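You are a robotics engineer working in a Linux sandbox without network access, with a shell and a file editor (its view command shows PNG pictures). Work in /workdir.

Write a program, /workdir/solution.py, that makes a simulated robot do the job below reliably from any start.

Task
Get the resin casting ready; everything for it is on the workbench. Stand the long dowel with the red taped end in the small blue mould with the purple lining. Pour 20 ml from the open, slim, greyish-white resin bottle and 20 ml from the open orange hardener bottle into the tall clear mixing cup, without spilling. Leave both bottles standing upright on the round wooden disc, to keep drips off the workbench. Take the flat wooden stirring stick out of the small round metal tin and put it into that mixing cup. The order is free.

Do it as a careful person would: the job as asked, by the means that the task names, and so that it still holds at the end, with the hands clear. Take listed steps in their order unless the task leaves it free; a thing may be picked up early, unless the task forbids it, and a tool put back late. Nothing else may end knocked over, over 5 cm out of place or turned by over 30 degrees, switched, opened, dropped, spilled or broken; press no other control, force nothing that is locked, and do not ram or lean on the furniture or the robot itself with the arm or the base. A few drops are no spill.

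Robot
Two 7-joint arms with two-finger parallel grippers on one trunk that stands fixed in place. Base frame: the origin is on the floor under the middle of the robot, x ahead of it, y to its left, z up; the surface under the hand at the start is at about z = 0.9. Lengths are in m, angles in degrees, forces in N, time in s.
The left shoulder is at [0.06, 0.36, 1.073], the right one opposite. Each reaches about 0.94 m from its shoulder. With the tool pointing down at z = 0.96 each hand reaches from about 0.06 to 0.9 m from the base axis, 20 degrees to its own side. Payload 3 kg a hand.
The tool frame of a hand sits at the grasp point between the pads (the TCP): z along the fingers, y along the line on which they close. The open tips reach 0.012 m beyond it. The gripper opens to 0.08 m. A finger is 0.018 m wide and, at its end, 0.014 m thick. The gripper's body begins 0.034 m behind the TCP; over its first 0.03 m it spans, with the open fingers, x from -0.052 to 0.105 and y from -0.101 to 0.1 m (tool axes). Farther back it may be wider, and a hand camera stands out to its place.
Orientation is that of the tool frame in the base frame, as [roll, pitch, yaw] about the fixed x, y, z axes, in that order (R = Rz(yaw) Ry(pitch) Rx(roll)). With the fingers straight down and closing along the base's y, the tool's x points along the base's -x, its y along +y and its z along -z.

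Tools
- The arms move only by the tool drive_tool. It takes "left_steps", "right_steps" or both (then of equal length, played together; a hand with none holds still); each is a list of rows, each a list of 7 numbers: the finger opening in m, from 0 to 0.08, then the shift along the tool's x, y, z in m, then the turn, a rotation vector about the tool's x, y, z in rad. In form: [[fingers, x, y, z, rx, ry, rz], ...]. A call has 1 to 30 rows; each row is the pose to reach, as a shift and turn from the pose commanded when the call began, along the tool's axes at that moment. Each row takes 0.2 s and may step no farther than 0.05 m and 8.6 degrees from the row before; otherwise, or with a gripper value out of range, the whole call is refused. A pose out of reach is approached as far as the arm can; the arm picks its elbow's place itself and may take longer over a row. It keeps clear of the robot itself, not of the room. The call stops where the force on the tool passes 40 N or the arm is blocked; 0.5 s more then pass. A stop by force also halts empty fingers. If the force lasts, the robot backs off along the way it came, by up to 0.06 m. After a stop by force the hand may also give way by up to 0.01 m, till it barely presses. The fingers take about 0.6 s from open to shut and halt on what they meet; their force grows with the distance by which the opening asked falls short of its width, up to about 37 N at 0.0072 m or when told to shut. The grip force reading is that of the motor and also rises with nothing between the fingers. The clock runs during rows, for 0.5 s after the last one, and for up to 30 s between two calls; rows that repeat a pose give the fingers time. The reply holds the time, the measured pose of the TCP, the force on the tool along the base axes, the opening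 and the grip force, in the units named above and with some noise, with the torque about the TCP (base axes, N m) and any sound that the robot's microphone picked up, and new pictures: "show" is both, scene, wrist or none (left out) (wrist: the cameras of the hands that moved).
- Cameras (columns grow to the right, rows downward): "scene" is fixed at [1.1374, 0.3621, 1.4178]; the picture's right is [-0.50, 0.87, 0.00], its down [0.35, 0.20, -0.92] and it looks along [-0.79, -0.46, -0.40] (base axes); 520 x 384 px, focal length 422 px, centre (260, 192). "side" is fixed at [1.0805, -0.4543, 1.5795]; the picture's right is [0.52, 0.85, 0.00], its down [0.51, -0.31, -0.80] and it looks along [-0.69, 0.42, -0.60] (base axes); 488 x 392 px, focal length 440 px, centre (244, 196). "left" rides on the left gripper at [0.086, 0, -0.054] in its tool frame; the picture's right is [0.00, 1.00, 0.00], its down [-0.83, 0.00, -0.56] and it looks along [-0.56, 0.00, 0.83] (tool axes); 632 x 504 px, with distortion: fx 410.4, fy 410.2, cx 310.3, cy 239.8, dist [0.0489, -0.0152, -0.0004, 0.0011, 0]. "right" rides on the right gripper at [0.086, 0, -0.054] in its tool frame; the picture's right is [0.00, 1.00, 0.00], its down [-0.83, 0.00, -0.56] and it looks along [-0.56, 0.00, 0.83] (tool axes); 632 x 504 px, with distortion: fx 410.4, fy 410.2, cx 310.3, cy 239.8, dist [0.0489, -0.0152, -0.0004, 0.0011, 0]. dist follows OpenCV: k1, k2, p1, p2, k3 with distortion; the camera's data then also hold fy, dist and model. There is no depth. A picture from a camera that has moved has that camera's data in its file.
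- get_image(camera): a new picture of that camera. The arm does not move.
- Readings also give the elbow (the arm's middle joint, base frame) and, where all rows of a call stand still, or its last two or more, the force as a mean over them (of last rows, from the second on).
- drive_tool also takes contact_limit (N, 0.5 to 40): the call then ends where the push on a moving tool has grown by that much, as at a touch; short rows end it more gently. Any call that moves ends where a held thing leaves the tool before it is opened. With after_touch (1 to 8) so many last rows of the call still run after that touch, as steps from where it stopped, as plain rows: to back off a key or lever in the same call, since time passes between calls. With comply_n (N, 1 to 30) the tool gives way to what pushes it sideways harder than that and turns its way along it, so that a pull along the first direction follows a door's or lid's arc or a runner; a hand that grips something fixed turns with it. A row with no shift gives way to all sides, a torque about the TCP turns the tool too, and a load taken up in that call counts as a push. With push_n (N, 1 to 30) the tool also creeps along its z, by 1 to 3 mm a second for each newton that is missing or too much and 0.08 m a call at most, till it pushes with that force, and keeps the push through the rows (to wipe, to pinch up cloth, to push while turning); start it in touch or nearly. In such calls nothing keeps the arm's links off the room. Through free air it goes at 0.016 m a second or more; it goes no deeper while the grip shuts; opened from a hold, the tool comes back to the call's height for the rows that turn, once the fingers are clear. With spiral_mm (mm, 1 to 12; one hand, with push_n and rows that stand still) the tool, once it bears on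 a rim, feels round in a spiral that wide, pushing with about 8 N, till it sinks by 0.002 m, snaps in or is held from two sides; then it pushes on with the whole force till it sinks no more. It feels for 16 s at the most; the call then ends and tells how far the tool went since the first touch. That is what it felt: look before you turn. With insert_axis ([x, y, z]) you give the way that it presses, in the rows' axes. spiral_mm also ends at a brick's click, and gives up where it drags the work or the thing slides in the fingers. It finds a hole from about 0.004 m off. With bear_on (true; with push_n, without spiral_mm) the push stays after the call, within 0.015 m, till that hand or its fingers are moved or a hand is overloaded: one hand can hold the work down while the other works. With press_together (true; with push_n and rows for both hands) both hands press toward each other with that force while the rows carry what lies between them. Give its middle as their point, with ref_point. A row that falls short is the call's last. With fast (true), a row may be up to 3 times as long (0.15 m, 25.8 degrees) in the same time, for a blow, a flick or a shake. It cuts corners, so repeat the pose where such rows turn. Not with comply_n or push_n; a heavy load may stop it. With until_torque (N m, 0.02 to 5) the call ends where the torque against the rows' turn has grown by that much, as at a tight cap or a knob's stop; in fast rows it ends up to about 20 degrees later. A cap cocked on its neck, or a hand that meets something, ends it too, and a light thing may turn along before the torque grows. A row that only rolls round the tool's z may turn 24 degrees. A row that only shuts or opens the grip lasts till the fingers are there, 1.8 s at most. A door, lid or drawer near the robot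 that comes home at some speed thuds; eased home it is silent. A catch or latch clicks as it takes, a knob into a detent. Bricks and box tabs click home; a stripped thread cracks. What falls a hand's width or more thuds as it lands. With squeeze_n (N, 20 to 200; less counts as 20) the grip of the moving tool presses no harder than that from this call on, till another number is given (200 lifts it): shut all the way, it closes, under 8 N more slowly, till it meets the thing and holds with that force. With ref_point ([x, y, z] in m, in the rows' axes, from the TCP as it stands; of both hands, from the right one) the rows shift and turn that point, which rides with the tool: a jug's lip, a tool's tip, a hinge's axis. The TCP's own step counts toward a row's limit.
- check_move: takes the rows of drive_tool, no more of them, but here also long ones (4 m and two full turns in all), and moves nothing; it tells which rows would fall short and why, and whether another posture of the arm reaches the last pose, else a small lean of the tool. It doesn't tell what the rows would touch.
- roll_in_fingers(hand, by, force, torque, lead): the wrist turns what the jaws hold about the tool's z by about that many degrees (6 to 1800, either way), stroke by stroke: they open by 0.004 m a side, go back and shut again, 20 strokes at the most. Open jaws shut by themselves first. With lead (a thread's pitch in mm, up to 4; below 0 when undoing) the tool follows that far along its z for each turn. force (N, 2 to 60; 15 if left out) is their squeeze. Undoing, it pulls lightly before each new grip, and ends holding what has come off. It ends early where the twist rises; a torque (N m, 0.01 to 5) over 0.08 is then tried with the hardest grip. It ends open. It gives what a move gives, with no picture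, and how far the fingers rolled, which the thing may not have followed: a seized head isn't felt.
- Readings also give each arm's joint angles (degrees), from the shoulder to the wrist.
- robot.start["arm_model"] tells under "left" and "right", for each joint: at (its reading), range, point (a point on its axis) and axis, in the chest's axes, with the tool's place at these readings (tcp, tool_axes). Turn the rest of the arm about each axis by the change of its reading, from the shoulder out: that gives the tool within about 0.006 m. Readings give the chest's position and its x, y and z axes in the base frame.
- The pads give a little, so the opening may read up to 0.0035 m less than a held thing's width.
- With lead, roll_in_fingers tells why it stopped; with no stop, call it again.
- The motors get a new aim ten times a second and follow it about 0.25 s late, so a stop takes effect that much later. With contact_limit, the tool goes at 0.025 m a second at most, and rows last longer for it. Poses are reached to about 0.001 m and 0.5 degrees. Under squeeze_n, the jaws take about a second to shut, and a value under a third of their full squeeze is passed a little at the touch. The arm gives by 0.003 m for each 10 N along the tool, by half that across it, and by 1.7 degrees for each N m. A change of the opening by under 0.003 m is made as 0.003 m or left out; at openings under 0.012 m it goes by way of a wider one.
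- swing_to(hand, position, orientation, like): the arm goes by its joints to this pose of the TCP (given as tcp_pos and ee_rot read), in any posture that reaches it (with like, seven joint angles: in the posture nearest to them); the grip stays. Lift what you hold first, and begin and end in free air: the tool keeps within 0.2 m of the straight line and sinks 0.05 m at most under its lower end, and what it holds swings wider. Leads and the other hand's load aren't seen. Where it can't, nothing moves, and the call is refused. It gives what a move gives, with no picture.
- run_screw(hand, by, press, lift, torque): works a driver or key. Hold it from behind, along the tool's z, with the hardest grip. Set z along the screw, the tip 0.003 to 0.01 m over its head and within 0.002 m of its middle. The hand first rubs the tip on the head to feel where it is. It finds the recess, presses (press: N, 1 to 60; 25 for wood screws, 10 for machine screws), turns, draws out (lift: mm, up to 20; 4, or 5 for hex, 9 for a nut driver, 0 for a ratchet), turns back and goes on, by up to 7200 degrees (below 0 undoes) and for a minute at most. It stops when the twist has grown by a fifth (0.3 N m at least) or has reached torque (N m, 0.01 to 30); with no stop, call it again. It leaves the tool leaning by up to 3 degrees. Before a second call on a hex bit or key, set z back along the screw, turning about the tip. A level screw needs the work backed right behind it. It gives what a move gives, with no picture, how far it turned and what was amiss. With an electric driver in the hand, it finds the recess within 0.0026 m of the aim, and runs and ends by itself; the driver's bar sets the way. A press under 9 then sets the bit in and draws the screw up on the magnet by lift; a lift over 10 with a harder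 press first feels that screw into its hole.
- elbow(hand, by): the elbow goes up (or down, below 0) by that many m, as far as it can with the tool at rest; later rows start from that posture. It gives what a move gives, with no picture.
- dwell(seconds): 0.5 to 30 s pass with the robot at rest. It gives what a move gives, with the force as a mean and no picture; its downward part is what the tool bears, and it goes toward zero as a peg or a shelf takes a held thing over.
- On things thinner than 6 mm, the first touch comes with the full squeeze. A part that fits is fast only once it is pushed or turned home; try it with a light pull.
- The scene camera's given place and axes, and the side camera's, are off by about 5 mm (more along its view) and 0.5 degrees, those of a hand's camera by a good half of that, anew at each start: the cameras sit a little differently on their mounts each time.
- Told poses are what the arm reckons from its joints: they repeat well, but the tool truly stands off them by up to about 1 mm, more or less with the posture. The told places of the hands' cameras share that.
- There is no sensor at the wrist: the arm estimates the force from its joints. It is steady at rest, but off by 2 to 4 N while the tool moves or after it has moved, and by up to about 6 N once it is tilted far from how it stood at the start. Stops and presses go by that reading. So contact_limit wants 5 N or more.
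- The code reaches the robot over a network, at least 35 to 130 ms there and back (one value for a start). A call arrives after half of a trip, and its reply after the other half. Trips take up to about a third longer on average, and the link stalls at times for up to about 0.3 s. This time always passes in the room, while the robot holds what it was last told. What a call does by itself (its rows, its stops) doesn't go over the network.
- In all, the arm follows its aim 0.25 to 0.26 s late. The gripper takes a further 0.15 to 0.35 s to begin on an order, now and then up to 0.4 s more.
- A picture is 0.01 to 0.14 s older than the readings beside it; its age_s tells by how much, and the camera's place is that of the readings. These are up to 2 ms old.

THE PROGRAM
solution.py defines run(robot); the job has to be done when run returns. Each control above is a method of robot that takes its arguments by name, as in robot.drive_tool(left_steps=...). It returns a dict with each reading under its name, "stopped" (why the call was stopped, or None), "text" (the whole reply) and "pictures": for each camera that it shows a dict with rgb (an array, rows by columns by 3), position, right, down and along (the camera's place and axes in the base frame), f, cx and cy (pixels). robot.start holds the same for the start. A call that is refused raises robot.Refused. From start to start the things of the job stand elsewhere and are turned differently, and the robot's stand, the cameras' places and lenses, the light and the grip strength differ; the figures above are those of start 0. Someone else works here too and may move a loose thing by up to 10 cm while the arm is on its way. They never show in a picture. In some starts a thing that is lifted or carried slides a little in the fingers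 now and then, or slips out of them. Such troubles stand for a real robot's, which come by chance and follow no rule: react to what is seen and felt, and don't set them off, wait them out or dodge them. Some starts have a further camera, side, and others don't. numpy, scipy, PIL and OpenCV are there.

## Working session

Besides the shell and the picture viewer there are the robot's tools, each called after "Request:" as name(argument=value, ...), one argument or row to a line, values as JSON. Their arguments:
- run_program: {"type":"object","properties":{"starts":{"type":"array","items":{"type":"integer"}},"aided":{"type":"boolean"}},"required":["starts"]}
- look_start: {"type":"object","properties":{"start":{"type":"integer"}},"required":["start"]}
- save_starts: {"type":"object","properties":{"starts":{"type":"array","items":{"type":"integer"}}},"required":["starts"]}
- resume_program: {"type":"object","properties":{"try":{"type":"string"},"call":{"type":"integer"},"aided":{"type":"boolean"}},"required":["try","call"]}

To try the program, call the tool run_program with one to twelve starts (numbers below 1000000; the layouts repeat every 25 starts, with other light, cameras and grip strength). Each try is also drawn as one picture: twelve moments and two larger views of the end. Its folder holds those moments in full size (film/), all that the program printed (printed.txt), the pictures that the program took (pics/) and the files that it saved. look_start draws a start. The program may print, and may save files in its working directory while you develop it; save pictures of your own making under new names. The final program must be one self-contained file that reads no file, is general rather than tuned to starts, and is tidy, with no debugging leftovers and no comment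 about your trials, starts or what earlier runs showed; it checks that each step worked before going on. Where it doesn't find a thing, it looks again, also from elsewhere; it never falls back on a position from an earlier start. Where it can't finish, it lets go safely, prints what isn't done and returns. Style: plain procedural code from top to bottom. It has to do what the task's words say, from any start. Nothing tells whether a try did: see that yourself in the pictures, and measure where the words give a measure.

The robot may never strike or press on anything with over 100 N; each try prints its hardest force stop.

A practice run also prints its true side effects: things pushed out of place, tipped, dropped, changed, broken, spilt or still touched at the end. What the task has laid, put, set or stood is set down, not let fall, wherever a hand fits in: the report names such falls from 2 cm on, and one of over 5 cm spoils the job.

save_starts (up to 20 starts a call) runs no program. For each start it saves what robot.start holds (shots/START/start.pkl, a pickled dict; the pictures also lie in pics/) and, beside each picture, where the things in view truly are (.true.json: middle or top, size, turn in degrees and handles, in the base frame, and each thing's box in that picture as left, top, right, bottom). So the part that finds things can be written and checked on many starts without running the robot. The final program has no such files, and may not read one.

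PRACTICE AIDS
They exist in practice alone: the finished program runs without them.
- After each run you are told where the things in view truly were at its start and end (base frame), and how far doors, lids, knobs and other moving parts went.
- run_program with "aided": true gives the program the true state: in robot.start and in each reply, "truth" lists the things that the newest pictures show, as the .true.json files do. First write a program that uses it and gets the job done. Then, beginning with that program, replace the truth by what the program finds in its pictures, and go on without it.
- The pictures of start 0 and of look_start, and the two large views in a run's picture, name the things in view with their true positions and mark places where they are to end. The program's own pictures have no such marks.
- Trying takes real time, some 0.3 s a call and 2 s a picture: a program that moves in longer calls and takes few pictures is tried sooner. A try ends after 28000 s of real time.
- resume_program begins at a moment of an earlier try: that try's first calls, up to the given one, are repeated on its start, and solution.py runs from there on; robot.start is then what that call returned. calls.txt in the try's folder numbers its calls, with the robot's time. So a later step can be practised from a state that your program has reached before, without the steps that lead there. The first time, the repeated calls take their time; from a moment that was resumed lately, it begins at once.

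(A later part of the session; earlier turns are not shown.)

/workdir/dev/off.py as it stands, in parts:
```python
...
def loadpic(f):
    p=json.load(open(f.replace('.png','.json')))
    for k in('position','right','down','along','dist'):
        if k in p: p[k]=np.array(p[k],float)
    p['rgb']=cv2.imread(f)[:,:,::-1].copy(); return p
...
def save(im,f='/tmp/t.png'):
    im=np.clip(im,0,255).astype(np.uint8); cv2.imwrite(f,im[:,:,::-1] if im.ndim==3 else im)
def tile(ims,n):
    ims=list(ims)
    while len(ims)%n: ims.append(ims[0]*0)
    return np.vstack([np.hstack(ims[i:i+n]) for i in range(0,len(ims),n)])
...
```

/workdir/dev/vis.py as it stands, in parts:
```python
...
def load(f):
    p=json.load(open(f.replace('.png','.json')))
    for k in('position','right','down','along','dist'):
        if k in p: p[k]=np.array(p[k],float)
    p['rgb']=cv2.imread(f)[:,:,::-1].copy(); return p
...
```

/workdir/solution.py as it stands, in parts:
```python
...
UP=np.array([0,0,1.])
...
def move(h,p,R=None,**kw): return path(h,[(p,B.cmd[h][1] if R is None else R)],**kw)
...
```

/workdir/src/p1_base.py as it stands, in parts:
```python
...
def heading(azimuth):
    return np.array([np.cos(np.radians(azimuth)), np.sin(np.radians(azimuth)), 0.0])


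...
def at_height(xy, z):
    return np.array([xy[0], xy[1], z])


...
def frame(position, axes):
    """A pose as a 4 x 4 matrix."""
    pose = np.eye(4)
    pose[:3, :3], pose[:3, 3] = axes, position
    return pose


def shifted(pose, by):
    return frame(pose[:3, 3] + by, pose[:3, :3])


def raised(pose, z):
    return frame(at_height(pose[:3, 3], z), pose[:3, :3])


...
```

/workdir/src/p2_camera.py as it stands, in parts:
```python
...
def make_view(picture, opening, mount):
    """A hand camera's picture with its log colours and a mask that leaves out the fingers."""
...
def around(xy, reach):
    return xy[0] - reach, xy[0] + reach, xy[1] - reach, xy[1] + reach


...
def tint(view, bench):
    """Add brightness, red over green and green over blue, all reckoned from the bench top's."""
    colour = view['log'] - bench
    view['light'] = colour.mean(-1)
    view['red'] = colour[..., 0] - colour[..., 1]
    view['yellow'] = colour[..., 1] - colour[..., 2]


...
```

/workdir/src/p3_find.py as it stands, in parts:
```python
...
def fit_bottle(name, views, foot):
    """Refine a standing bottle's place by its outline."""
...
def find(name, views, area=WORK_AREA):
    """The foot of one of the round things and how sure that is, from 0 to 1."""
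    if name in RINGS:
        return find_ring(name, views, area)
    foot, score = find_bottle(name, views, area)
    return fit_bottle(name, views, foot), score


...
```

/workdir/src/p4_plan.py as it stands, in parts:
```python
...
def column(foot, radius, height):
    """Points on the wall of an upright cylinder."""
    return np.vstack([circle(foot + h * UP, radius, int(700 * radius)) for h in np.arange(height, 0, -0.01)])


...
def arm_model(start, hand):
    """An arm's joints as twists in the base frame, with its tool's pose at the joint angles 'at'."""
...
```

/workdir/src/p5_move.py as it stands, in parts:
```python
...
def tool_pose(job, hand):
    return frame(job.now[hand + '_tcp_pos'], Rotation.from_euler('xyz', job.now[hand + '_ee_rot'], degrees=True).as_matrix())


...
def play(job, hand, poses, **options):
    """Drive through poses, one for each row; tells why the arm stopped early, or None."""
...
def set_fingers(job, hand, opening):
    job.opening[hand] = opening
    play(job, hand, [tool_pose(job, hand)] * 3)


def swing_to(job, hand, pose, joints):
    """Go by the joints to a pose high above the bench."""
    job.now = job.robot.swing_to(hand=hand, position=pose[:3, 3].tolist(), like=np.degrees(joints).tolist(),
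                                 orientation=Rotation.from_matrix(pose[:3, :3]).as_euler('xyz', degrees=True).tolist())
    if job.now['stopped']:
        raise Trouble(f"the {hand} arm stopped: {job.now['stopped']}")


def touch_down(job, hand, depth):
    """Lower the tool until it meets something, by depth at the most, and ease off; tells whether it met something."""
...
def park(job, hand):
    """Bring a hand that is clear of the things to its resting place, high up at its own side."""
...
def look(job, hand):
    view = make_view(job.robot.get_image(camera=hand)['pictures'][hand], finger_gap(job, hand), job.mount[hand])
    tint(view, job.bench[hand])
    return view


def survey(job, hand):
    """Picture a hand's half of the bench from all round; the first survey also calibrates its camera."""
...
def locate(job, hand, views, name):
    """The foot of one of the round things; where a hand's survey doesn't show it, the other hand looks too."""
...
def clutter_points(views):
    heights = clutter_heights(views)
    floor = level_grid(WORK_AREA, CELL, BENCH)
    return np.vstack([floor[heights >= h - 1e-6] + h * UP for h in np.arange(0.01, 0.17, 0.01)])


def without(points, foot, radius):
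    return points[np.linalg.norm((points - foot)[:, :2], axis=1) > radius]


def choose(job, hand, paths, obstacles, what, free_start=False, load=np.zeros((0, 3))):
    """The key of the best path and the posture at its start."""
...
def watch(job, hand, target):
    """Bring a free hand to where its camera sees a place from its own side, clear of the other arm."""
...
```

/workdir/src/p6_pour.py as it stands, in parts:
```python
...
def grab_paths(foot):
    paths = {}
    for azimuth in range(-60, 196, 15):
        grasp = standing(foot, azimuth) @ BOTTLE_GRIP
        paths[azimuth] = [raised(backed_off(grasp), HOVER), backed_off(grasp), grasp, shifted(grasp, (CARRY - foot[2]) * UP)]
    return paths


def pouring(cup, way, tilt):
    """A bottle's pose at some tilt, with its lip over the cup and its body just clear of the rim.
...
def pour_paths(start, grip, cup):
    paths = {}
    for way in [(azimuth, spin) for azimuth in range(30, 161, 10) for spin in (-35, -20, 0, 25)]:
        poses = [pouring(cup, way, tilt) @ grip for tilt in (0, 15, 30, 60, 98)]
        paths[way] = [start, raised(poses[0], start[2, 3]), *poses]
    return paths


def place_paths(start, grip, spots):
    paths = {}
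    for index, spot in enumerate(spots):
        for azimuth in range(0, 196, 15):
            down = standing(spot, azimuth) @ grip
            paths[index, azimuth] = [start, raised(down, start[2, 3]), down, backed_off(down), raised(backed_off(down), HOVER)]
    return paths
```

```bash
cd /workdir && cat > dev/build.sh <<'E'
#!/bin/bash
# usage: build.sh final | build.sh dev [extra files]
cd /workdir
if [ "$1" = final ]; then cat src/p*.py | sed '/^ *#DEV/,/^ *#END/d' > solution.py
else shift; cat src/p*.py dev/hooks.py "$@" > solution.py; fi
python3 -c "import ast;ast.parse(open('solution.py').read())" && wc -l solution.py
E
chmod +x dev/build.sh
cat > dev/hooks.py <<'E'

import pickle, time, traceback
np.set_printoptions(precision=4, suppress=True, linewidth=200)
NAMES = {'cup': 'mixing cup', 'disc': 'round table top', 'tin': 'stick tin', 'mould': 'silicone mould', 'resin': 'resin bottle',
         'hardener': 'hardener bottle', 'dowel': 'taped dowel', 'stick': 'stirring stick'}
class Spy:
    def __init__(self, robot):
        self.robot = robot; self.start = robot.start; self.Refused = robot.Refused; self.T = {}; self.log = []; self.n = 0; self.now = robot.start; self.tag = ''
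        self.take('start', {}, robot.start)
    def take(self, name, kw, r):
        if 'clock' in r and 'left_tcp_pos' in r: self.now = r
        t = r.get('truth') or []
        if isinstance(t, dict): t = t['things']
        for o in t: self.T[o['name']] = o
        self.log.append(dict(n=self.n, call=name, cam=kw.get('camera'), tag=self.tag, truth=t,
                             now={k: v for k, v in self.now.items() if k.startswith(('left', 'right', 'clock'))}, text=r.get('text') if r.get('stopped') else None))
    def __getattr__(self, name):
        def call(**kw):
            self.n += 1
            r = getattr(self.robot, name)(**kw); self.take(name, kw, r)
            for line in (r.get('text') or '').split('\n'):
                if 'sound' in line.lower() or 'heard' in line.lower(): print('   [%d] %s' % (self.n, line))
            return r
        return call
def dev_error(job, name, foot):
    o = job.robot.T.get(NAMES[name]) if isinstance(job.robot, Spy) else None
    return '' if o is None else ((foot - o['centre'])[:2] * 1000).round(1)
def dev_truth(job, name): return job.robot.T[NAMES[name]]
def dev_tag(job, tag):
    if isinstance(job.robot, Spy): job.robot.tag = tag
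def dev_run(robot, body):
    spy = Spy(robot)
    job = SimpleNamespace(robot=spy, now=robot.start, opening={h: min(0.08, robot.start[h + '_gripper_width']) for h in ('left', 'right')}, mount={}, bench={},
                          arm={h: arm_model(robot.start, h) for h in ('left', 'right')})
    try: body(job)
    except Exception: print(traceback.format_exc()[-700:])
    pickle.dump(dict(log=spy.log, mount=job.mount, bench=job.bench), open('log.pkl', 'wb'))
    print('clock', spy.now['clock'], 'calls', spy.n)
E
cat > dev/x1.py <<'E'
def body(job):
    survey(job,'left')
    for i,name in enumerate(('resin','hardener')):
        dev_tag(job,'survey'); views=survey(job,'right')
        foot,cup,disc=(locate(job,'right',views,n) for n in (name,'cup','disc'))
        clutter=without(clutter_points(views),foot,0.05); O=[clutter,column(cup,CUP_RADIUS,CUP_HEIGHT)]
        paths=grab_paths(foot); az,q=choose(job,'right',paths,O,'grab',True)
        hover,near,grasp,lifted=paths[az]
        swing_to(job,'right',hover,q); move(job,'right',near)
        dev_tag(job,name+' near'); v=look(job,'right'); print('   near',dev_error(job,name,fit_bottle(name,[v],foot)))
        t=at_height(dev_truth(job,name)['centre'],BENCH)
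        if np.linalg.norm(t-foot)>0.005: print('MOVED',t-foot); return
        move(job,'right',grasp,pace=0.015); dev_tag(job,name+' at'); look(job,'right'); set_fingers(job,'right',0); 
        dev_tag(job,name+' shut'); look(job,'right')
        move(job,'right',lifted,pace=0.02); dev_tag(job,name+' lifted'); look(job,'right')
        paths=pour_paths(tool_pose(job,'right'),BOTTLE_GRIP,cup); way,_=choose(job,'right',paths,O,'pour')
        move(job,'right',*paths[way][1:3],pace=0.03); dev_tag(job,name+' level'); look(job,'right')
        watch(job,'left',cup); dev_tag(job,name+' cup'); v=look(job,'left'); c,sc=find('cup',[v],around(cup,0.13)); print('   cup',dev_error(job,'cup',c),round(sc,2))
        if np.linalg.norm(c-cup)>0.008 and sc>0.5: print('CUP MOVED',c-cup); return
        P=lambda t: pouring(cup,way,t)@BOTTLE_GRIP
        for tilt,hold in ((66,4),(73,4),(78,4),(82,4),(82,12),(86,4),(90,1)):
            ups=[P(t) for t in np.r_[np.arange(7,tilt-8,7),tilt-8]]
            move(job,'right',*ups,swing=7.1)
            if tilt==66:
                dev_tag(job,name+' cup tilted'); v=look(job,'left'); c,sc=find('cup',[v],around(cup,0.13)); print('   cup',dev_error(job,'cup',c),round(sc,2))
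            play(job,'right',[P(tilt-8+2*k) for k in(1,2,3,4)]+[P(tilt)]*(5*hold-4 if hold<5 else 26))
            if hold>5: job.robot.dwell(seconds=6)
            if tilt==86: dev_tag(job,name+' stream'); look(job,'left')
            move(job,'right',*ups[::-1],P(0),swing=8.1)
            dev_tag(job,f'{name} level {tilt} {hold}'); look(job,'right')
            if tilt in(82,90): look(job,'left')
        park(job,'left')
        spots=[disc+DISC_HEIGHT*UP+0.055*heading(a) for a in range(0,360,45)]
        if i: spots=[s for s in spots if np.linalg.norm(s-first)>0.09]
        start=raised(tool_pose(job,'right'),CARRY+0.089); move(job,'right',start)
        paths=place_paths(start,BOTTLE_GRIP,spots); key,_=choose(job,'right',paths,O,'place'); first=spots[key[0]]
        _,over,down,back,up=paths[key]
        move(job,'right',over,shifted(down,0.03*UP),pace=0.03); dev_tag(job,name+' over disc'); look(job,'right')
        move(job,'right',shifted(down,0.006*UP),pace=0.01); touch_down(job,'right',0.012)
        set_fingers(job,'right',0.08); move(job,'right',back,pace=0.015); dev_tag(job,name+' placed'); look(job,'right'); print(dev_truth(job,name),first); move(job,'right',up)
def run(robot): dev_run(robot,body)
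E
dev/build.sh dev dev/x1.py
```

```text
1013 solution.py
```

Request:
run_program(
  starts=[0,1,7,8,13,14],
  aided=true,
)

```text
start 0: the program ran to its end; ended at 61 s after 43 calls; force stops 0; side effects: none; picture: runs/009_start0/film.png
truly, at the start (base frame, m): taped dowel middle [0.362, 0.282, 0.903], turned -7.0 degrees; silicone mould middle [0.398, 0.103, 0.931], turned 90.0 degrees; resin bottle middle [0.436, -0.185, 0.96], turned 2.0 degrees; mixing cup middle [0.623, -0.085, 0.947], turned 90.0 degrees; round table top middle [0.4, -0.337, 0.909], turned -4.0 degrees; hardener bottle middle [0.629, -0.399, 0.96], turned -150.0 degrees; stirring stick middle [0.571, 0.231, 0.954], turned 85.0 degrees; bottle cap middle [0.7, -0.3, 0.908], turned 90.0 degrees; bottle cap middle [0.7, -0.37, 0.908], turned 90.0 degrees; resin box lid middle [0.424, 0.379, 1.042], turned to 36.5 degrees (shut 0.0, open 170.0); putty scrap middle [0.636, -0.194, 0.901], turned 62.0 degrees; masking tape middle [0.65, -0.5, 0.917], turned 90.0 degrees; stick tin middle [0.56, 0.22, 0.934], turned 90.0 degrees; putty plug middle [0.771, 0.145, 1.007], turned 90.0 degrees; measuring cup middle [0.569, 0.132, 0.916], turned -120.0 degrees; crumpled cling film middle [0.398, 0.098, 0.918]
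truly, at the end (base frame, m): taped dowel middle [0.362, 0.282, 0.903], turned -7.0 degrees; silicone mould middle [0.398, 0.103, 0.931], turned 90.0 degrees; resin bottle middle [0.436, -0.182, 0.96], turned 3.0 degrees; mixing cup middle [0.623, -0.085, 0.947], turned 90.0 degrees; round table top middle [0.4, -0.337, 0.909], turned -4.0 degrees; hardener bottle middle [0.629, -0.399, 0.96], turned -150.0 degrees; stirring stick middle [0.571, 0.231, 0.954], turned 85.0 degrees; wood splint middle [0.343, 0.034, 0.902], turned 94.0 degrees; paper towel middle [0.306, 0.046, 0.896], its own corners [[0.385, -0.117, 0.9], [0.462, 0.136, 0.9], [0.223, 0.209, 0.899], [0.193, -0.042, 0.828]], 95% lying open; measuring cup middle [0.575, 0.064, 0.916], turned 110.0 degrees; crumpled cling film middle [0.398, 0.098, 0.918]; bottle cap middle [0.7, -0.3, 0.908], turned 90.0 degrees; resin box lid middle [0.424, 0.379, 1.042], turned to 36.5 degrees (shut 0.0, open 170.0); bottle cap middle [0.7, -0.37, 0.908], turned 90.0 degrees; plywood offcut middle [0.415, 0.141, 0.906], turned 94.0 degrees; measuring cup middle [0.569, 0.132, 0.916], turned -120.0 degrees
truly, parts that move: resin box lid turns from 0 (shut) to 170 (open) degrees: 36.5 at the start, 36.5 to 36.5 on the way, 36.5 at the end
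calib 821 422 0.00093 [-0.8  1.8  8.   6.4  1.5 -1.6]
calib 1447 850 0.00067 [-2.4  2.6  1.5  0.4  1.9 -3.6]
   locate resin [ 0.4363 -0.185   0.9   ] 0.91 [ 0.3 -0. ]
   locate cup [ 0.6225 -0.0855  0.9   ] 1.34 [-0.5 -0.5]
   locate disc [ 0.4    -0.3375  0.9   ] 0.81 [ 0.  -0.5]
   choose grab 48 [(np.float64(0.84), 165), (np.float64(0.84), 165)]
   near [-0.   0.3]
Traceback (most recent call last):
  File "solution.py", line 969, in dev_run
    try: body(job)
         ~~~~^^^^^
  File "solution.py", line 987, in body
    move(job,'right',lifted,pace=0.02); dev_tag(job,name+' lifted'); look(job,'right')
    ~~~~^^^^^^^^^^^^^^^^^^^^^^^^^^^^^^
  File "solution.py", line 689, in move
    raise Trouble(f'the {hand} arm stopped: {stopped}')
<run_path>.Trouble: the right arm stopped: stopped in row 4 (right hand): the held thing left the tool; the commanded pose is now the measured one

clock 61.2 calls 43

start 1: the program ran to its end; ended at 211 s after 121 calls; force stops 0; side effects: none; picture: runs/009_start1/film.png
truly, at the start (base frame, m): taped dowel middle [0.412, 0.332, 0.903], turned -7.0 degrees; silicone mould middle [0.448, 0.153, 0.931], turned 90.0 degrees; resin bottle middle [0.48, -0.1, 0.96], turned 90.0 degrees; mixing cup middle [0.609, -0.012, 0.947], turned 63.0 degrees; round table top middle [0.413, -0.275, 0.909], turned 105.0 degrees; hardener bottle middle [0.802, -0.121, 0.96], turned 33.0 degrees; stirring stick middle [0.621, 0.281, 0.954], turned 85.0 degrees; putty plug middle [0.82, 0.195, 1.007], turned 90.0 degrees; resin box lid middle [0.474, 0.429, 1.042], turned to 36.5 degrees (shut 0.0, open 170.0); stick tin middle [0.61, 0.27, 0.934], turned 90.0 degrees; measuring cup middle [0.619, 0.182, 0.916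], turned -120.0 degrees; vase middle [0.82, 0.195, 0.96], turned 90.0 degrees; measuring cup middle [0.625, 0.114, 0.916], turned 110.0 degrees; putty scrap middle [0.686, -0.144, 0.901], turned 62.0 degrees; resin box middle [0.473, 0.429, 0.963], turned 60.0 degrees; plywood offcut middle [0.465, 0.191, 0.906], turned 94.0 degrees
truly, at the end (base frame, m): taped dowel middle [0.412, 0.332, 0.903], turned -7.0 degrees; silicone mould middle [0.448, 0.153, 0.931], turned 90.0 degrees; resin bottle middle [0.453, -0.237, 0.978], turned 151.0 degrees; mixing cup middle [0.609, -0.012, 0.947], turned 63.0 degrees; round table top middle [0.413, -0.275, 0.909], turned 105.0 degrees; hardener bottle middle [0.802, -0.123, 0.96], turned 30.0 degrees; stirring stick middle [0.621, 0.281, 0.954], turned 85.0 degrees; putty scrap middle [0.686, -0.144, 0.901], turned 62.0 degrees; bottle cap middle [0.75, -0.25, 0.908], turned 90.0 degrees; bottle cap middle [0.75, -0.32, 0.908], turned 90.0 degrees; putty plug middle [0.82, 0.195, 1.007], turned 90.0 degrees; measuring cup middle [0.625, 0.114, 0.916], turned 110.0 degrees; resin box lid middle [0.474, 0.429, 1.042], turned to 36.5 degrees (shut 0.0, open 170.0); vase middle [0.82, 0.195, 0.96], turned 90.0 degrees; screwdriver middle [0.95, -0.316, 0.915], turned 90.0 degrees; masking tape middle [0.7, -0.45, 0.917], turned 90.0 degrees
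truly, parts that move: resin box lid turns from 0 (shut) to 170 (open) degrees: 36.5 at the start, 36.5 to 36.5 on the way, 36.5 at the end
calib 843 489 0.00064 [-1.   1.4  5.4 -3.8 -0.9 -1.5]
calib 1192 748 0.0006 [ 1.6  0.8 -1.8  0.6 10.8 -0.2]
   locate resin [ 0.4803 -0.0993  0.9   ] 0.8 [0.3 0.7]
   locate cup [ 0.6085 -0.0115  0.9   ] 1.28 [-0.5  0.5]
   locate disc [ 0.4135 -0.2745  0.9   ] 0.82 [0.5 0.5]
   choose grab 63 [(np.float64(0.77), 105), (np.float64(0.77), 105)]
   near [0.  0.3]
   choose pour 33 [(np.float64(0.49), (110, 0)), (np.float64(0.49), (120, 0))]
   choose watch 46 [(np.float64(0.94), (90, 65)), (np.float64(0.94), (90, 65))]
   cup [ 0. -0.] 0.95
   cup [ 0. -0.] 0.91
   choose place 73 [(np.float64(0.86), (1, 165)), (np.float64(0.85), (0, 150))]
   touch right stopped in row 7 (right hand): the force on the tool changed by as much as was asked; the commanded pose now lies on the row's line, as far along as the tool got 1.9 [ 0.4531 -0.2363  1.0071]
   touch right stopped in row 3 (right hand): the force on the tool changed by as much as was asked; the commanded pose now lies on the row's line, as far along as the tool got 2.3 [ 0.4533 -0.2363  1.0071]
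   touch right stopped in row 3 (right hand): the force on the tool changed by as much as was asked; the commanded pose now lies on the row's line, as far along as the tool got 3.1 [ 0.4535 -0.2364  1.0071]
{'name': 'resin bottle', 'centre': [0.453, -0.237, 0.978], 'size': [0.042, 0.042, 0.12], 'yaw': 151.0, 'tilt': 0, 'foot_top_z': [0.918, 1.037]} [ 0.4524 -0.2356  0.918 ]
   locate hardener [ 0.8017 -0.1213  0.9   ] 0.84 [-0.3 -0.3]
   locate cup [ 0.6085 -0.0125  0.9   ] 1.21 [-0.5 -0.5]
   locate disc [ 0.4135 -0.2745  0.9   ] 0.77 [0.5 0.5]
   choose grab 27 [(np.float64(0.9), 30), (np.float64(0.89), 0)]
   near [1.3 1.3]
Traceback (most recent call last):
  File "solution.py", line 969, in dev_run
    try: body(job)
         ~~~~^^^^^
  File "solution.py", line 987, in body
    move(job,'right',lifted,pace=0.02); dev_tag(job,name+' lifted'); look(job,'right')
    ~~~~^^^^^^^^^^^^^^^^^^^^^^^^^^^^^^
  File "solution.py", line 689, in move
    raise Trouble(f'the {hand} arm stopped: {stopped}')
<run_path>.Trouble: the right arm stopped: stopped in row 4 (right hand): the held thing left the tool; the commanded pose is now the measured one

clock 210.7 calls 121

start 7: the program ran to its end; ended at 328 s after 176 calls; force stops 0; side effects: none; picture: runs/009_start7/film.png
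truly, at the start (base frame, m): taped dowel middle [0.362, 0.282, 0.903], turned -7.0 degrees; silicone mould middle [0.397, 0.104, 0.931], turned 90.0 degrees; resin bottle middle [0.491, -0.124, 0.96], turned -95.0 degrees; mixing cup middle [0.69, -0.022, 0.947], turned 29.0 degrees; round table top middle [0.355, -0.291, 0.909], turned -93.0 degrees; hardener bottle middle [0.694, -0.228, 0.96], turned -32.0 degrees; stirring stick middle [0.571, 0.231, 0.954], turned 85.0 degrees; putty plug middle [0.77, 0.145, 1.007], turned 90.0 degrees; stick tin middle [0.56, 0.22, 0.934], turned 90.0 degrees; resin box lid middle [0.424, 0.379, 1.042], turned to 36.5 degrees (shut 0.0, open 170.0); measuring cup middle [0.568, 0.132, 0.916], turned -120.0 degrees; vase middle [0.77, 0.145, 0.96], turned 90.0 degrees; measuring cup middle [0.574, 0.064, 0.916], turned 110.0 degrees; resin box middle [0.423, 0.38, 0.963], turned 60.0 degrees; putty scrap middle [0.636, -0.194, 0.901], turned 62.0 degrees; plywood offcut middle [0.414, 0.141, 0.906], turned 94.0 degrees
truly, at the end (base frame, m): taped dowel middle [0.362, 0.282, 0.903], turned -7.0 degrees; silicone mould middle [0.397, 0.104, 0.931], turned 90.0 degrees; resin bottle middle [0.411, -0.292, 0.978], turned -94.0 degrees; mixing cup middle [0.69, -0.022, 0.947], turned 29.0 degrees; round table top middle [0.355, -0.291, 0.909], turned -93.0 degrees; hardener bottle middle [0.318, -0.33, 0.978], turned 118.0 degrees; stirring stick middle [0.571, 0.231, 0.954], turned 85.0 degrees; resin box lid middle [0.424, 0.379, 1.042], turned to 36.5 degrees (shut 0.0, open 170.0); sheathing tape middle [0.43, -0.6, 0.93], turned 90.0 degrees; resin box middle [0.423, 0.38, 0.963], turned 60.0 degrees; tape scrap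 middle [0.355, 0.621, 0.911], turned 26.0 degrees; paint stand middle [0.409, 0.636, 0.925], turned 24.0 degrees; masking tape middle [0.65, -0.5, 0.917], turned 90.0 degrees
truly, parts that move: resin box lid turns from 0 (shut) to 170 (open) degrees: 36.5 at the start, 36.5 to 36.5 on the way, 36.5 at the end
(right hand): the force on the tool changed by as much as was asked; the commanded pose now lies on the row's line, as far along as the tool got 2.0 [ 0.4123 -0.2907  1.0069]
   touch right stopped in row 3 (right hand): the force on the tool changed by as much as was asked; the commanded pose now lies on the row's line, as far along as the tool got 1.3 [ 0.4125 -0.2908  1.0069]
   touch right stopped in row 3 (right hand): the force on the tool changed by as much as was asked; the commanded pose now lies on the row's line, as far along as the tool got 1.5 [ 0.4127 -0.291   1.0069]
   touch right stopped in row 3 (right hand): the force on the tool changed by as much as was asked; the commanded pose now lies on the row's line, as far along as the tool got 1.7 [ 0.4128 -0.2911  1.0069]
{'name': 'resin bottle', 'centre': [0.411, -0.292, 0.978], 'size': [0.042, 0.042, 0.12], 'yaw': -94.0, 'tilt': 0, 'foot_top_z': [0.918, 1.037]} [ 0.4115 -0.291   0.918 ]
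   locate hardener [ 0.6947 -0.228   0.9   ] 0.73 [ 0.7 -0. ]
   locate cup [ 0.6915 -0.0215  0.9   ] 1.23 [1.5 0.5]
   locate disc [ 0.3565 -0.291   0.9   ] 0.8 [ 1.5 -0. ]
   choose grab 53 [(np.float64(0.89), -45), (np.float64(0.89), 60)]
   near [ 1. -0.]
   choose pour 17 [(np.float64(0.38), (100, 0)), (np.float64(0.37), (110, 0))]
   choose watch 37 [(np.float64(0.94), (75, 65)), (np.float64(0.94), (75, 65))]
   cup [-1.  4.] 0.73
   cup [-1.  3.] 0.75
   choose place 1 [(np.float64(0.19), (2, 105))]
   touch right stopped in row 7 (right hand): the force on the tool changed by as much as was asked; the commanded pose now lies on the row's line, as far along as the tool got 1.5 [ 0.3185 -0.3304  1.0064]
   touch right stopped in row 3 (right hand): the force on the tool changed by as much as was asked; the commanded pose now lies on the row's line, as far along as the tool got 1.0 [ 0.3181 -0.3309  1.0064]
   touch right stopped in row 3 (right hand): the force on the tool changed by as much as was asked; the commanded pose now lies on the row's line, as far along as the tool got 0.7 [ 0.318  -0.3311  1.0064]
   touch right stopped in row 3 (right hand): the force on the tool changed by as much as was asked; the commanded pose now lies on the row's line, as far along as the tool got 0.4 [ 0.3181 -0.3312  1.0064]
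{'name': 'hardener bottle', 'centre': [0.318, -0.33, 0.978], 'size': [0.042, 0.042, 0.12], 'yaw': 118.0, 'tilt': 0, 'foot_top_z': [0.918, 1.037]} [ 0.3176 -0.3299  0.918 ]
clock 327.7 calls 176

start 8: the program ran to its end; ended at 331 s after 176 calls; force stops 0; side effects: none; picture: runs/009_start8/film.png
truly, at the start (base frame, m): taped dowel middle [0.412, 0.282, 0.903], turned -7.0 degrees; silicone mould middle [0.447, 0.104, 0.931], turned 90.0 degrees; resin bottle middle [0.672, -0.254, 0.96], turned 173.0 degrees; mixing cup middle [0.615, -0.093, 0.947], turned 80.0 degrees; round table top middle [0.476, -0.361, 0.909], turned 135.0 degrees; hardener bottle middle [0.682, -0.369, 0.96], turned 70.0 degrees; stirring stick middle [0.621, 0.231, 0.954], turned 85.0 degrees; resin box lid middle [0.474, 0.379, 1.042], turned to 36.5 degrees (shut 0.0, open 170.0); crumpled cling film middle [0.448, 0.099, 0.918]; plywood offcut middle [0.464, 0.141, 0.906], turned 94.0 degrees; stick tin middle [0.61, 0.22, 0.934], turned 90.0 degrees; wood splint middle [0.393, 0.034, 0.902], turned 94.0 degrees; measuring cup middle [0.618, 0.132, 0.916], turned -120.0 degrees; bottle cap middle [0.75, -0.3, 0.908], turned 90.0 degrees; measuring cup middle [0.624, 0.064, 0.916], turned 110.0 degrees; bottle cap middle [0.75, -0.37, 0.908], turned 90.0 degrees
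truly, at the end (base frame, m): taped dowel middle [0.412, 0.282, 0.903], turned -7.0 degrees; silicone mould middle [0.447, 0.104, 0.931], turned 90.0 degrees; resin bottle middle [0.477, -0.307, 0.978], turned -21.0 degrees; mixing cup middle [0.615, -0.093, 0.947], turned 80.0 degrees; round table top middle [0.476, -0.361, 0.909], turned 135.0 degrees; hardener bottle middle [0.516, -0.399, 0.978], turned -63.0 degrees; stirring stick middle [0.621, 0.231, 0.954], turned 85.0 degrees; masking tape middle [0.7, -0.5, 0.917], turned 90.0 degrees; bottle cap middle [0.75, -0.37, 0.908], turned 90.0 degrees; resin box lid middle [0.474, 0.379, 1.042], turned to 36.5 degrees (shut 0.0, open 170.0); sheathing tape middle [0.48, -0.6, 0.93], turned 90.0 degrees; bottle cap middle [0.75, -0.3, 0.908], turned 90.0 degrees; putty scrap middle [0.686, -0.194, 0.901], turned 62.0 degrees; resin box middle [0.473, 0.38, 0.963], turned 60.0 degrees; tape scrap middle [0.405, 0.621, 0.911], turned 26.0 degrees; paint stand middle [0.459, 0.636, 0.925], turned 24.0 degrees
truly, parts that move: resin box lid turns from 0 (shut) to 170 (open) degrees: 36.5 at the start, 36.5 to 36.5 on the way, 36.5 at the end
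changed by as much as was asked; the commanded pose now lies on the row's line, as far along as the tool got 0.6 [ 0.4767 -0.3071  1.008 ]
   touch right stopped in row 3 (right hand): the force on the tool changed by as much as was asked; the commanded pose now lies on the row's line, as far along as the tool got 1.7 [ 0.4762 -0.3073  1.0081]
   touch right stopped in row 3 (right hand): the force on the tool changed by as much as was asked; the commanded pose now lies on the row's line, as far along as the tool got 1.5 [ 0.4764 -0.3073  1.0081]
   touch right stopped in row 3 (right hand): the force on the tool changed by as much as was asked; the commanded pose now lies on the row's line, as far along as the tool got 1.1 [ 0.4765 -0.3073  1.0081]
{'name': 'resin bottle', 'centre': [0.477, -0.307, 0.978], 'size': [0.042, 0.042, 0.12], 'yaw': -21.0, 'tilt': 0, 'foot_top_z': [0.918, 1.037]} [ 0.475  -0.3065  0.918 ]
   locate hardener [ 0.6813 -0.37    0.9   ] 0.88 [-0.7 -1. ]
   locate cup [ 0.6145 -0.0935  0.9   ] 1.17 [-0.5 -0.5]
   locate disc [ 0.475  -0.3615  0.9   ] 0.77 [-1.  -0.5]
   choose grab 31 [(np.float64(0.74), -45), (np.float64(0.57), -60)]
   near [0.3 0.3]
   choose pour 36 [(np.float64(0.47), (110, 0)), (np.float64(0.47), (130, 0))]
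   choose watch 46 [(np.float64(0.94), (90, 65)), (np.float64(0.94), (90, 65))]
   cup [ 0. -2.] 0.97
   cup [ 0. -2.] 0.95
   choose place 13 [(np.float64(0.63), (2, 180)), (np.float64(0.47), (2, 135))]
   touch right stopped in row 6 (right hand): the force on the tool changed by as much as was asked; the commanded pose now lies on the row's line, as far along as the tool got 1.0 [ 0.5145 -0.4009  1.0081]
   touch right stopped in row 3 (right hand): the force on the tool changed by as much as was asked; the commanded pose now lies on the row's line, as far along as the tool got 1.3 [ 0.5146 -0.4008  1.0081]
   touch right stopped in row 3 (right hand): the force on the tool changed by as much as was asked; the commanded pose now lies on the row's line, as far along as the tool got 2.8 [ 0.5147 -0.4007  1.0081]
   touch right stopped in row 3 (right hand): the force on the tool changed by as much as was asked; the commanded pose now lies on the row's line, as far along as the tool got 2.1 [ 0.5149 -0.4007  1.0081]
{'name': 'hardener bottle', 'centre': [0.516, -0.399, 0.978], 'size': [0.042, 0.042, 0.12], 'yaw': -63.0, 'tilt': 0, 'foot_top_z': [0.918, 1.037]} [ 0.5139 -0.4004  0.918 ]
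clock 330.7 calls 176

start 13: the program ran to its end; ended at 296 s after 158 calls; force stops 0; side effects: hardener bottle tipped; hardener bottle is still touched; picture: runs/009_start13/film.png
truly, at the start (base frame, m): taped dowel middle [0.327, 0.476, 0.903], turned -4.0 degrees; silicone mould middle [0.397, 0.104, 0.931], turned 90.0 degrees; resin bottle middle [0.465, -0.177, 0.96], turned -128.0 degrees; mixing cup middle [0.737, -0.038, 0.947], turned -70.0 degrees; round table top middle [0.386, -0.384, 0.909], turned -122.0 degrees; hardener bottle middle [0.62, -0.269, 0.96], turned -35.0 degrees; stirring stick middle [0.571, 0.231, 0.954], turned 85.0 degrees; resin box lid middle [0.424, 0.379, 1.042], turned to 36.5 degrees (shut 0.0, open 170.0); putty plug middle [0.77, 0.145, 1.007], turned 90.0 degrees; stick tin middle [0.56, 0.22, 0.934], turned 90.0 degrees; measuring cup middle [0.568, 0.132, 0.916], turned -120.0 degrees; putty scrap middle [0.636, -0.194, 0.901], turned 62.0 degrees; resin box middle [0.423, 0.38, 0.963], turned 60.0 degrees; vase middle [0.77, 0.145, 0.96], turned 90.0 degrees; measuring cup middle [0.574, 0.064, 0.916], turned 110.0 degrees; bottle cap middle [0.7, -0.3, 0.908], turned 90.0 degrees
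truly, at the end (base frame, m): taped dowel middle [0.327, 0.476, 0.903], turned -4.0 degrees; silicone mould middle [0.397, 0.104, 0.931], turned 90.0 degrees; resin bottle middle [0.425, -0.345, 0.978], turned -158.0 degrees; mixing cup middle [0.737, -0.038, 0.947], turned -70.0 degrees; round table top middle [0.386, -0.384, 0.909], turned -122.0 degrees; hardener bottle middle [0.749, -0.105, 1.031], turned 58.0 degrees; stirring stick middle [0.571, 0.231, 0.954], turned 85.0 degrees; putty plug middle [0.77, 0.145, 1.007], turned 90.0 degrees; stick tin middle [0.56, 0.22, 0.934], turned 90.0 degrees; measuring cup middle [0.568, 0.132, 0.916], turned -120.0 degrees; vase middle [0.77, 0.145, 0.96], turned 90.0 degrees; measuring cup middle [0.574, 0.064, 0.916], turned 110.0 degrees; bottle cap middle [0.7, -0.3, 0.908], turned 90.0 degrees; resin box lid middle [0.424, 0.379, 1.042], turned to 36.5 degrees (shut 0.0, open 170.0); plywood offcut middle [0.414, 0.141, 0.906], turned 94.0 degrees; crumpled cling film middle [0.398, 0.099, 0.918]
truly, parts that move: resin box lid turns from 0 (shut) to 170 (open) degrees: 36.5 at the start, 36.5 to 36.5 on the way, 36.5 at the end
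 5.8  0.4]
calib 1225 736 0.00076 [-2.4 -1.4  3.9  1.   1.1  0.5]
   locate resin [ 0.4663 -0.1757  0.9   ] 0.78 [1.3 1.3]
   locate cup [ 0.7375 -0.0365  0.9   ] 1.53 [0.5 1.5]
   locate disc [ 0.3865 -0.384   0.9   ] 0.84 [ 0.5 -0. ]
   choose grab 51 [(np.float64(0.86), 180), (np.float64(0.84), 180)]
   near [0.3 0.3]
   choose pour 12 [(np.float64(0.41), (110, -20)), (np.float64(0.39), (120, -20))]
   choose watch 30 [(np.float64(0.94), (60, 80)), (np.float64(0.94), (60, 80))]
   cup [-0.  0.] 1.03
   cup [-0.  0.] 1.01
   choose place 42 [(np.float64(0.79), (1, 150)), (np.float64(0.76), (1, 135))]
   touch right stopped in row 6 (right hand): the force on the tool changed by as much as was asked; the commanded pose now lies on the row's line, as far along as the tool got 1.4 [ 0.426  -0.3453  1.0076]
   touch right stopped in row 3 (right hand): the force on the tool changed by as much as was asked; the commanded pose now lies on the row's line, as far along as the tool got 0.4 [ 0.4262 -0.3456  1.0076]
   touch right stopped in row 3 (right hand): the force on the tool changed by as much as was asked; the commanded pose now lies on the row's line, as far along as the tool got 0.8 [ 0.4263 -0.3456  1.0076]
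   touch right stopped in row 3 (right hand): the force on the tool changed by as much as was asked; the commanded pose now lies on the row's line, as far along as the tool got 0.3 [ 0.4263 -0.3457  1.0076]
{'name': 'resin bottle', 'centre': [0.425, -0.345, 0.978], 'size': [0.042, 0.042, 0.12], 'yaw': -158.0, 'tilt': 0, 'foot_top_z': [0.918, 1.037]} [ 0.4254 -0.3451  0.918 ]
   locate hardener [ 0.621  -0.2693  0.9   ] 0.75 [ 1.  -0.3]
   locate cup [ 0.7375 -0.0365  0.9   ] 1.48 [0.5 1.5]
   locate disc [ 0.388 -0.384  0.9  ] 0.8 [ 2. -0.]
   choose grab 42 [(np.float64(0.79), -45), (np.float64(0.77), 120)]
   near [1. 0.]
   choose pour 8 [(np.float64(0.36), (100, -20)), (np.float64(0.36), (110, -20))]
   choose watch 30 [(np.float64(0.94), (60, 80)), (np.float64(0.94), (60, 80))]
   cup [-0.  0.] 1.01
   cup [-0.  0.] 1.02
Traceback (most recent call last):
  File "solution.py", line 969, in dev_run
    try: body(job)
         ~~~~^^^^^
  File "solution.py", line 995, in body
    move(job,'right',*ups,swing=7.1)
    ~~~~^^^^^^^^^^^^^^^^^^^^^^^^^^^^
  File "solution.py", line 689, in move
    raise Trouble(f'the {hand} arm stopped: {stopped}')
<run_path>.Trouble: the right arm stopped: it fell short by 0.001 m and 4 degrees

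clock 295.6 calls 158

start 14: the program ran to its end; ended at 331 s after 176 calls; force stops 0; side effects: none; picture: runs/009_start14/film.png
truly, at the start (base frame, m): taped dowel middle [0.443, 0.496, 0.903], turned -160.0 degrees; silicone mould middle [0.398, 0.103, 0.931], turned 90.0 degrees; resin bottle middle [0.53, -0.015, 0.96], turned 177.0 degrees; mixing cup middle [0.663, -0.102, 0.947], turned -64.0 degrees; round table top middle [0.362, -0.366, 0.909], turned -42.0 degrees; hardener bottle middle [0.682, 0.037, 0.96], turned 162.0 degrees; stirring stick middle [0.571, 0.231, 0.954], turned 85.0 degrees; resin box lid middle [0.424, 0.379, 1.042], turned to 36.5 degrees (shut 0.0, open 170.0); stick tin middle [0.56, 0.22, 0.934], turned 90.0 degrees; resin box middle [0.423, 0.379, 0.963], turned 60.0 degrees; putty plug middle [0.771, 0.145, 1.007], turned 90.0 degrees; measuring cup middle [0.569, 0.132, 0.916], turned -120.0 degrees; vase middle [0.771, 0.145, 0.96], turned 90.0 degrees; plywood offcut middle [0.415, 0.141, 0.906], turned 94.0 degrees; measuring cup middle [0.575, 0.064, 0.916], turned 110.0 degrees; putty scrap middle [0.636, -0.194, 0.901], turned 62.0 degrees
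truly, at the end (base frame, m): taped dowel middle [0.443, 0.496, 0.903], turned -160.0 degrees; silicone mould middle [0.398, 0.103, 0.931], turned 90.0 degrees; resin bottle middle [0.4, -0.327, 0.978], turned -118.0 degrees; mixing cup middle [0.663, -0.102, 0.947], turned -64.0 degrees; round table top middle [0.362, -0.366, 0.909], turned -42.0 degrees; hardener bottle middle [0.324, -0.403, 0.978], turned -90.0 degrees; stirring stick middle [0.571, 0.231, 0.954], turned 85.0 degrees; sheathing tape middle [0.43, -0.6, 0.93], turned 90.0 degrees; resin box lid middle [0.424, 0.379, 1.042], turned to 36.5 degrees (shut 0.0, open 170.0); resin box middle [0.423, 0.379, 0.963], turned 60.0 degrees; tape measure middle [0.33, -0.78, 0.933], turned 110.0 degrees; tape scrap middle [0.355, 0.621, 0.911], turned 26.0 degrees; paint stand middle [0.409, 0.636, 0.925], turned 24.0 degrees; masking tape middle [0.65, -0.5, 0.917], turned 90.0 degrees; paint stand middle [0.259, 0.688, 0.925], turned 82.0 degrees
truly, parts that move: resin box lid turns from 0 (shut) to 170 (open) degrees: 36.5 at the start, 36.5 to 36.5 on the way, 36.5 at the end
w 6 (right hand): the force on the tool changed by as much as was asked; the commanded pose now lies on the row's line, as far along as the tool got 1.2 [ 0.4021 -0.3276  1.0079]
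   touch right stopped in row 3 (right hand): the force on the tool changed by as much as was asked; the commanded pose now lies on the row's line, as far along as the tool got 1.5 [ 0.4023 -0.3277  1.0079]
   touch right stopped in row 3 (right hand): the force on the tool changed by as much as was asked; the commanded pose now lies on the row's line, as far along as the tool got 1.8 [ 0.4025 -0.3277  1.0079]
   touch right stopped in row 3 (right hand): the force on the tool changed by as much as was asked; the commanded pose now lies on the row's line, as far along as the tool got 1.5 [ 0.4026 -0.3279  1.008 ]
{'name': 'resin bottle', 'centre': [0.4, -0.327, 0.978], 'size': [0.042, 0.042, 0.12], 'yaw': -118.0, 'tilt': 0, 'foot_top_z': [0.918, 1.037]} [ 0.4014 -0.3271  0.918 ]
   locate hardener [0.6813 0.0367 0.9   ] 0.9 [-0.7 -0.3]
   locate cup [ 0.6625 -0.1025  0.9   ] 1.39 [-0.5 -0.5]
   locate disc [ 0.3625 -0.366   0.9   ] 0.81 [0.5 0. ]
   choose grab 20 [(np.float64(0.62), -15), (np.float64(0.6), -30)]
   near [ 0.3 -0.3]
   choose pour 35 [(np.float64(0.49), (110, 0)), (np.float64(0.48), (100, 0))]
   choose watch 37 [(np.float64(0.93), (75, 80)), (np.float64(0.93), (75, 80))]
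   cup [0. 0.] 1.05
   cup [ 0. -1.] 1.06
   choose place 1 [(np.float64(0.16), (1, 90))]
   touch right stopped in row 7 (right hand): the force on the tool changed by as much as was asked; the commanded pose now lies on the row's line, as far along as the tool got 0.7 [ 0.3242 -0.4055  1.0066]
   touch right stopped in row 3 (right hand): the force on the tool changed by as much as was asked; the commanded pose now lies on the row's line, as far along as the tool got 1.5 [ 0.3242 -0.4055  1.0066]
   touch right stopped in row 3 (right hand): the force on the tool changed by as much as was asked; the commanded pose now lies on the row's line, as far along as the tool got 2.7 [ 0.3241 -0.4053  1.0065]
   touch right stopped in row 3 (right hand): the force on the tool changed by as much as was asked; the commanded pose now lies on the row's line, as far along as the tool got 1.9 [ 0.3239 -0.4051  1.0065]
{'name': 'hardener bottle', 'centre': [0.324, -0.403, 0.978], 'size': [0.042, 0.042, 0.12], 'yaw': -90.0, 'tilt': 0, 'foot_top_z': [0.918, 1.037]} [ 0.3236 -0.4049  0.918 ]
clock 331.2 calls 176
```

```bash
cd /workdir && cat >> dev/off.py <<'E'
def load_run(run):
    run='/workdir/runs/'+run if not run.startswith('/') else run
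    D=pickle.load(open(run+'/log.pkl','rb')); D['run']=run
    D['pics']=[e for e in D['log'] if e['call']=='get_image']
    return D
def entry_tool(e,h): return frame(e['now'][h+'_tcp_pos'],Rotation.from_euler('xyz',e['now'][h+'_ee_rot'],degrees=True).as_matrix())
def entry_view(D,e):
    h=e['cam']; f=glob.glob(D['run']+f"/pics/{e['n']+1:03d}_{h}.png")[0]
    v=make_view(loadpic(f),e['now'][h+'_gripper_width'],D['mount'][h]); tint(v,D['bench'][h]); return v
def entry_truth(e,name):
    o=[o for o in e['truth'] if o['name']==NAMES.get(name,name)]; return o[0] if o else None
NAMES.update(dowel='taped dowel',stick='stirring stick')
E
ls runs/009_start7/pics | head -20 | tr '\n' ' '; cat > /tmp/a.py <<'E'
exec(open('/workdir/dev/off.py').read())
D=load_run('009_start7')
print([(e['n'],e['tag'],e['cam']) for e in D['pics'][14:36]])
E
python3 /tmp/a.py
```

```text
000_left.json 000_left.png 000_right.json 000_right.png 000_scene.json 000_scene.png 000_side.json 000_side.png 005_left.json 005_left.png 007_left.json 007_left.png 009_left.json 009_left.png 012_left.json 012_left.png 014_left.json 014_left.png 017_left.json 017_left.png [(33, 'survey', 'right'), (35, 'survey', 'right'), (38, 'resin near', 'right'), (40, 'resin at', 'right'), (42, 'resin shut', 'right'), (44, 'resin lifted', 'right'), (46, 'resin level', 'right'), (49, 'resin cup', 'left'), (51, 'resin cup tilted', 'left'), (54, 'resin level 66 4', 'right'), (58, 'resin level 73 4', 'right'), (62, 'resin level 78 4', 'right'), (66, 'resin level 82 4', 'right'), (67, 'resin level 82 4', 'left'), (72, 'resin level 82 12', 'right'), (73, 'resin level 82 12', 'left'), (76, 'resin stream', 'left'), (78, 'resin level 86 4', 'right'), (82, 'resin level 90 1', 'right'), (83, 'resin level 90 1', 'left'), (88, 'resin over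 disc', 'right'), (96, 'resin placed', 'right')]
```

```bash
cd /workdir && cat > /tmp/a.py <<'E'
exec(open('/workdir/dev/off.py').read())
D=load_run('009_start7')
ims=[]
for name in('resin','hardener'):
  for tag in('near','lifted','level','level 78 4','level 90 1','over disc'):
    e=[e for e in D['pics'] if e['tag']==name+' '+tag and e['cam']=='right'][0]
    ims.append(cv2.resize(entry_view(D,e)['rgb'][::-1,::-1],None,fx=0.66,fy=0.66,interpolation=cv2.INTER_AREA))
save(tile(ims,3))
E
python3 /tmp/a.py
```

```text
Traceback (most recent call last):
  File "/tmp/a.py", line 7, in <module>
    ims.append(cv2.resize(entry_view(D,e)['rgb'][::-1,::-1],None,fx=0.66,fy=0.66,interpolation=cv2.INTER_AREA))
                          ~~~~~~~~~~^^^^^
  File "<string>", line 41, in entry_view
IndexError: list index out of range
```

View /tmp/t.png

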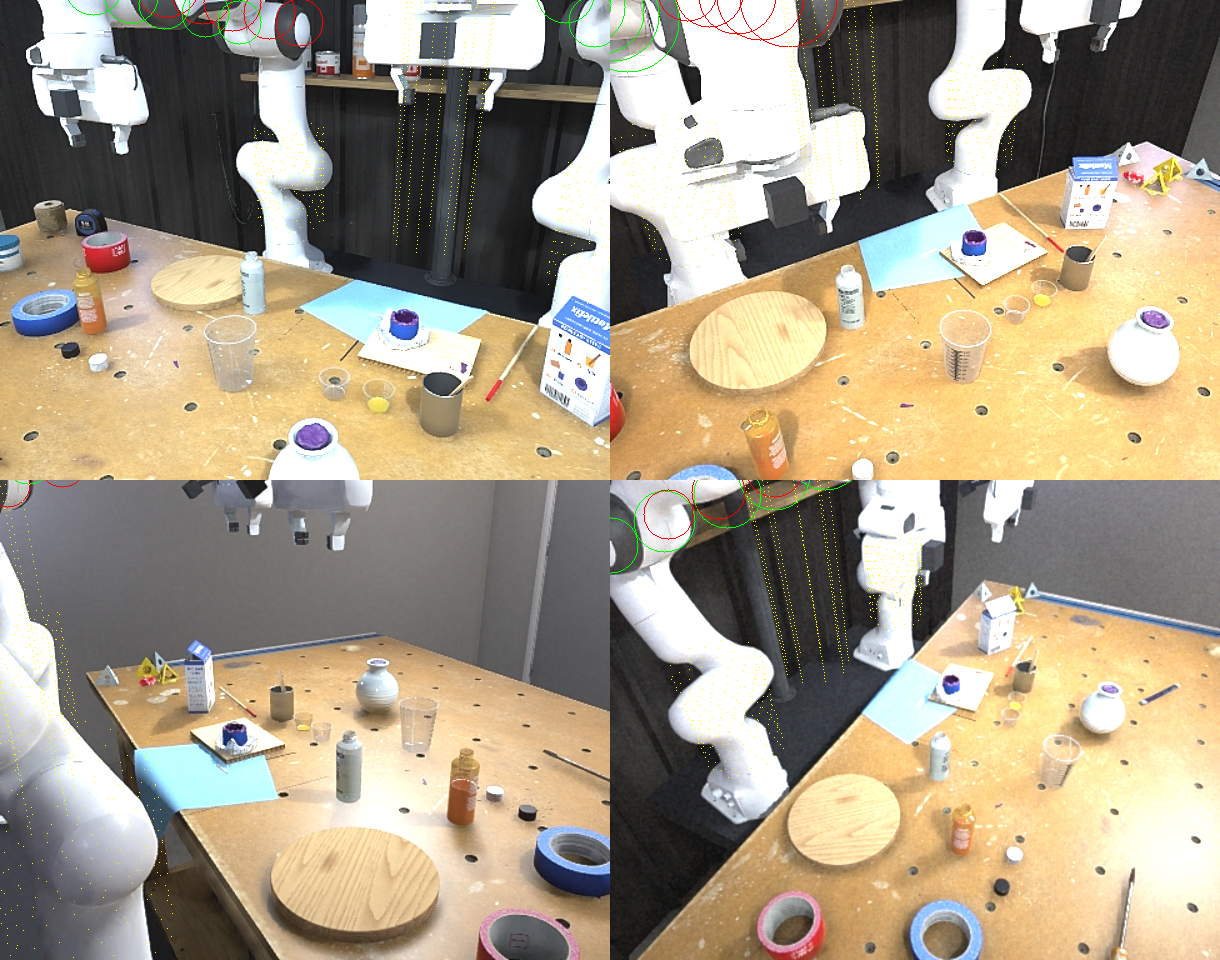

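```bash
cd /workdir && ls runs/009_start7/pics/*.png | sed 's/.*\///' | tr '\n' ' '; python3 - <<'E'
exec(open('/workdir/dev/off.py').read())
D=load_run('009_start7'); print([e['n'] for e in D['pics']])
E
```

```text
000_left.png 000_right.png 000_scene.png 000_side.png 005_left.png 007_left.png 009_left.png 012_left.png 014_left.png 017_left.png 019_left.png 022_left.png 026_right.png 028_right.png 031_right.png 033_right.png 036_right.png 038_right.png 040_right.png 043_right.png 047_right.png 049_right.png 052_right.png 054_right.png 057_right.png 060_left.png 063_left.png 067_right.png 072_right.png 078_right.png 083_right.png 084_left.png 092_right.png 093_left.png 097_left.png 099_right.png 104_right.png 105_left.png 111_right.png 120_right.png 125_right.png 127_right.png 129_right.png 131_right.png 134_right.png 136_right.png 138_right.png 140_right.png 144_right.png 146_right.png 148_right.png 150_right.png 153_right.png 156_left.png 158_left.png 162_right.png 167_right.png 171_right.png 176_right.png 177_left.png 183_right.png 184_left.png 188_left.png 190_right.png 194_right.png 195_left.png 201_right.png 210_right.png [4, 6, 8, 10, 12, 14, 16, 18, 21, 23, 25, 27, 29, 31, 33, 35, 38, 40, 42, 44, 46, 49, 51, 54, 58, 62, 66, 67, 72, 73, 76, 78, 82, 83, 88, 96, 100, 102, 104, 106, 108, 110, 112, 114, 117, 119, 121, 123, 125, 128, 130, 133, 137, 141, 145, 146, 151, 152, 155, 157, 161, 162, 167, 175]
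```

```bash
cd /workdir && python3 - <<'E'
s=open('dev/off.py').read()
s=s.replace("""    return D
""","""    for e,f in zip(D['pics'],[f for f in sorted(glob.glob(run+'/pics/*.png')) if '/000_' not in f]): e['file']=f
    return D
""").replace("""f=glob.glob(D['run']+f"/pics/{e['n']+1:03d}_{h}.png")[0]""","f=e['file']")
open('dev/off.py','w').write(s)
E
python3 /tmp/a.py
```

```text
(no output)
```

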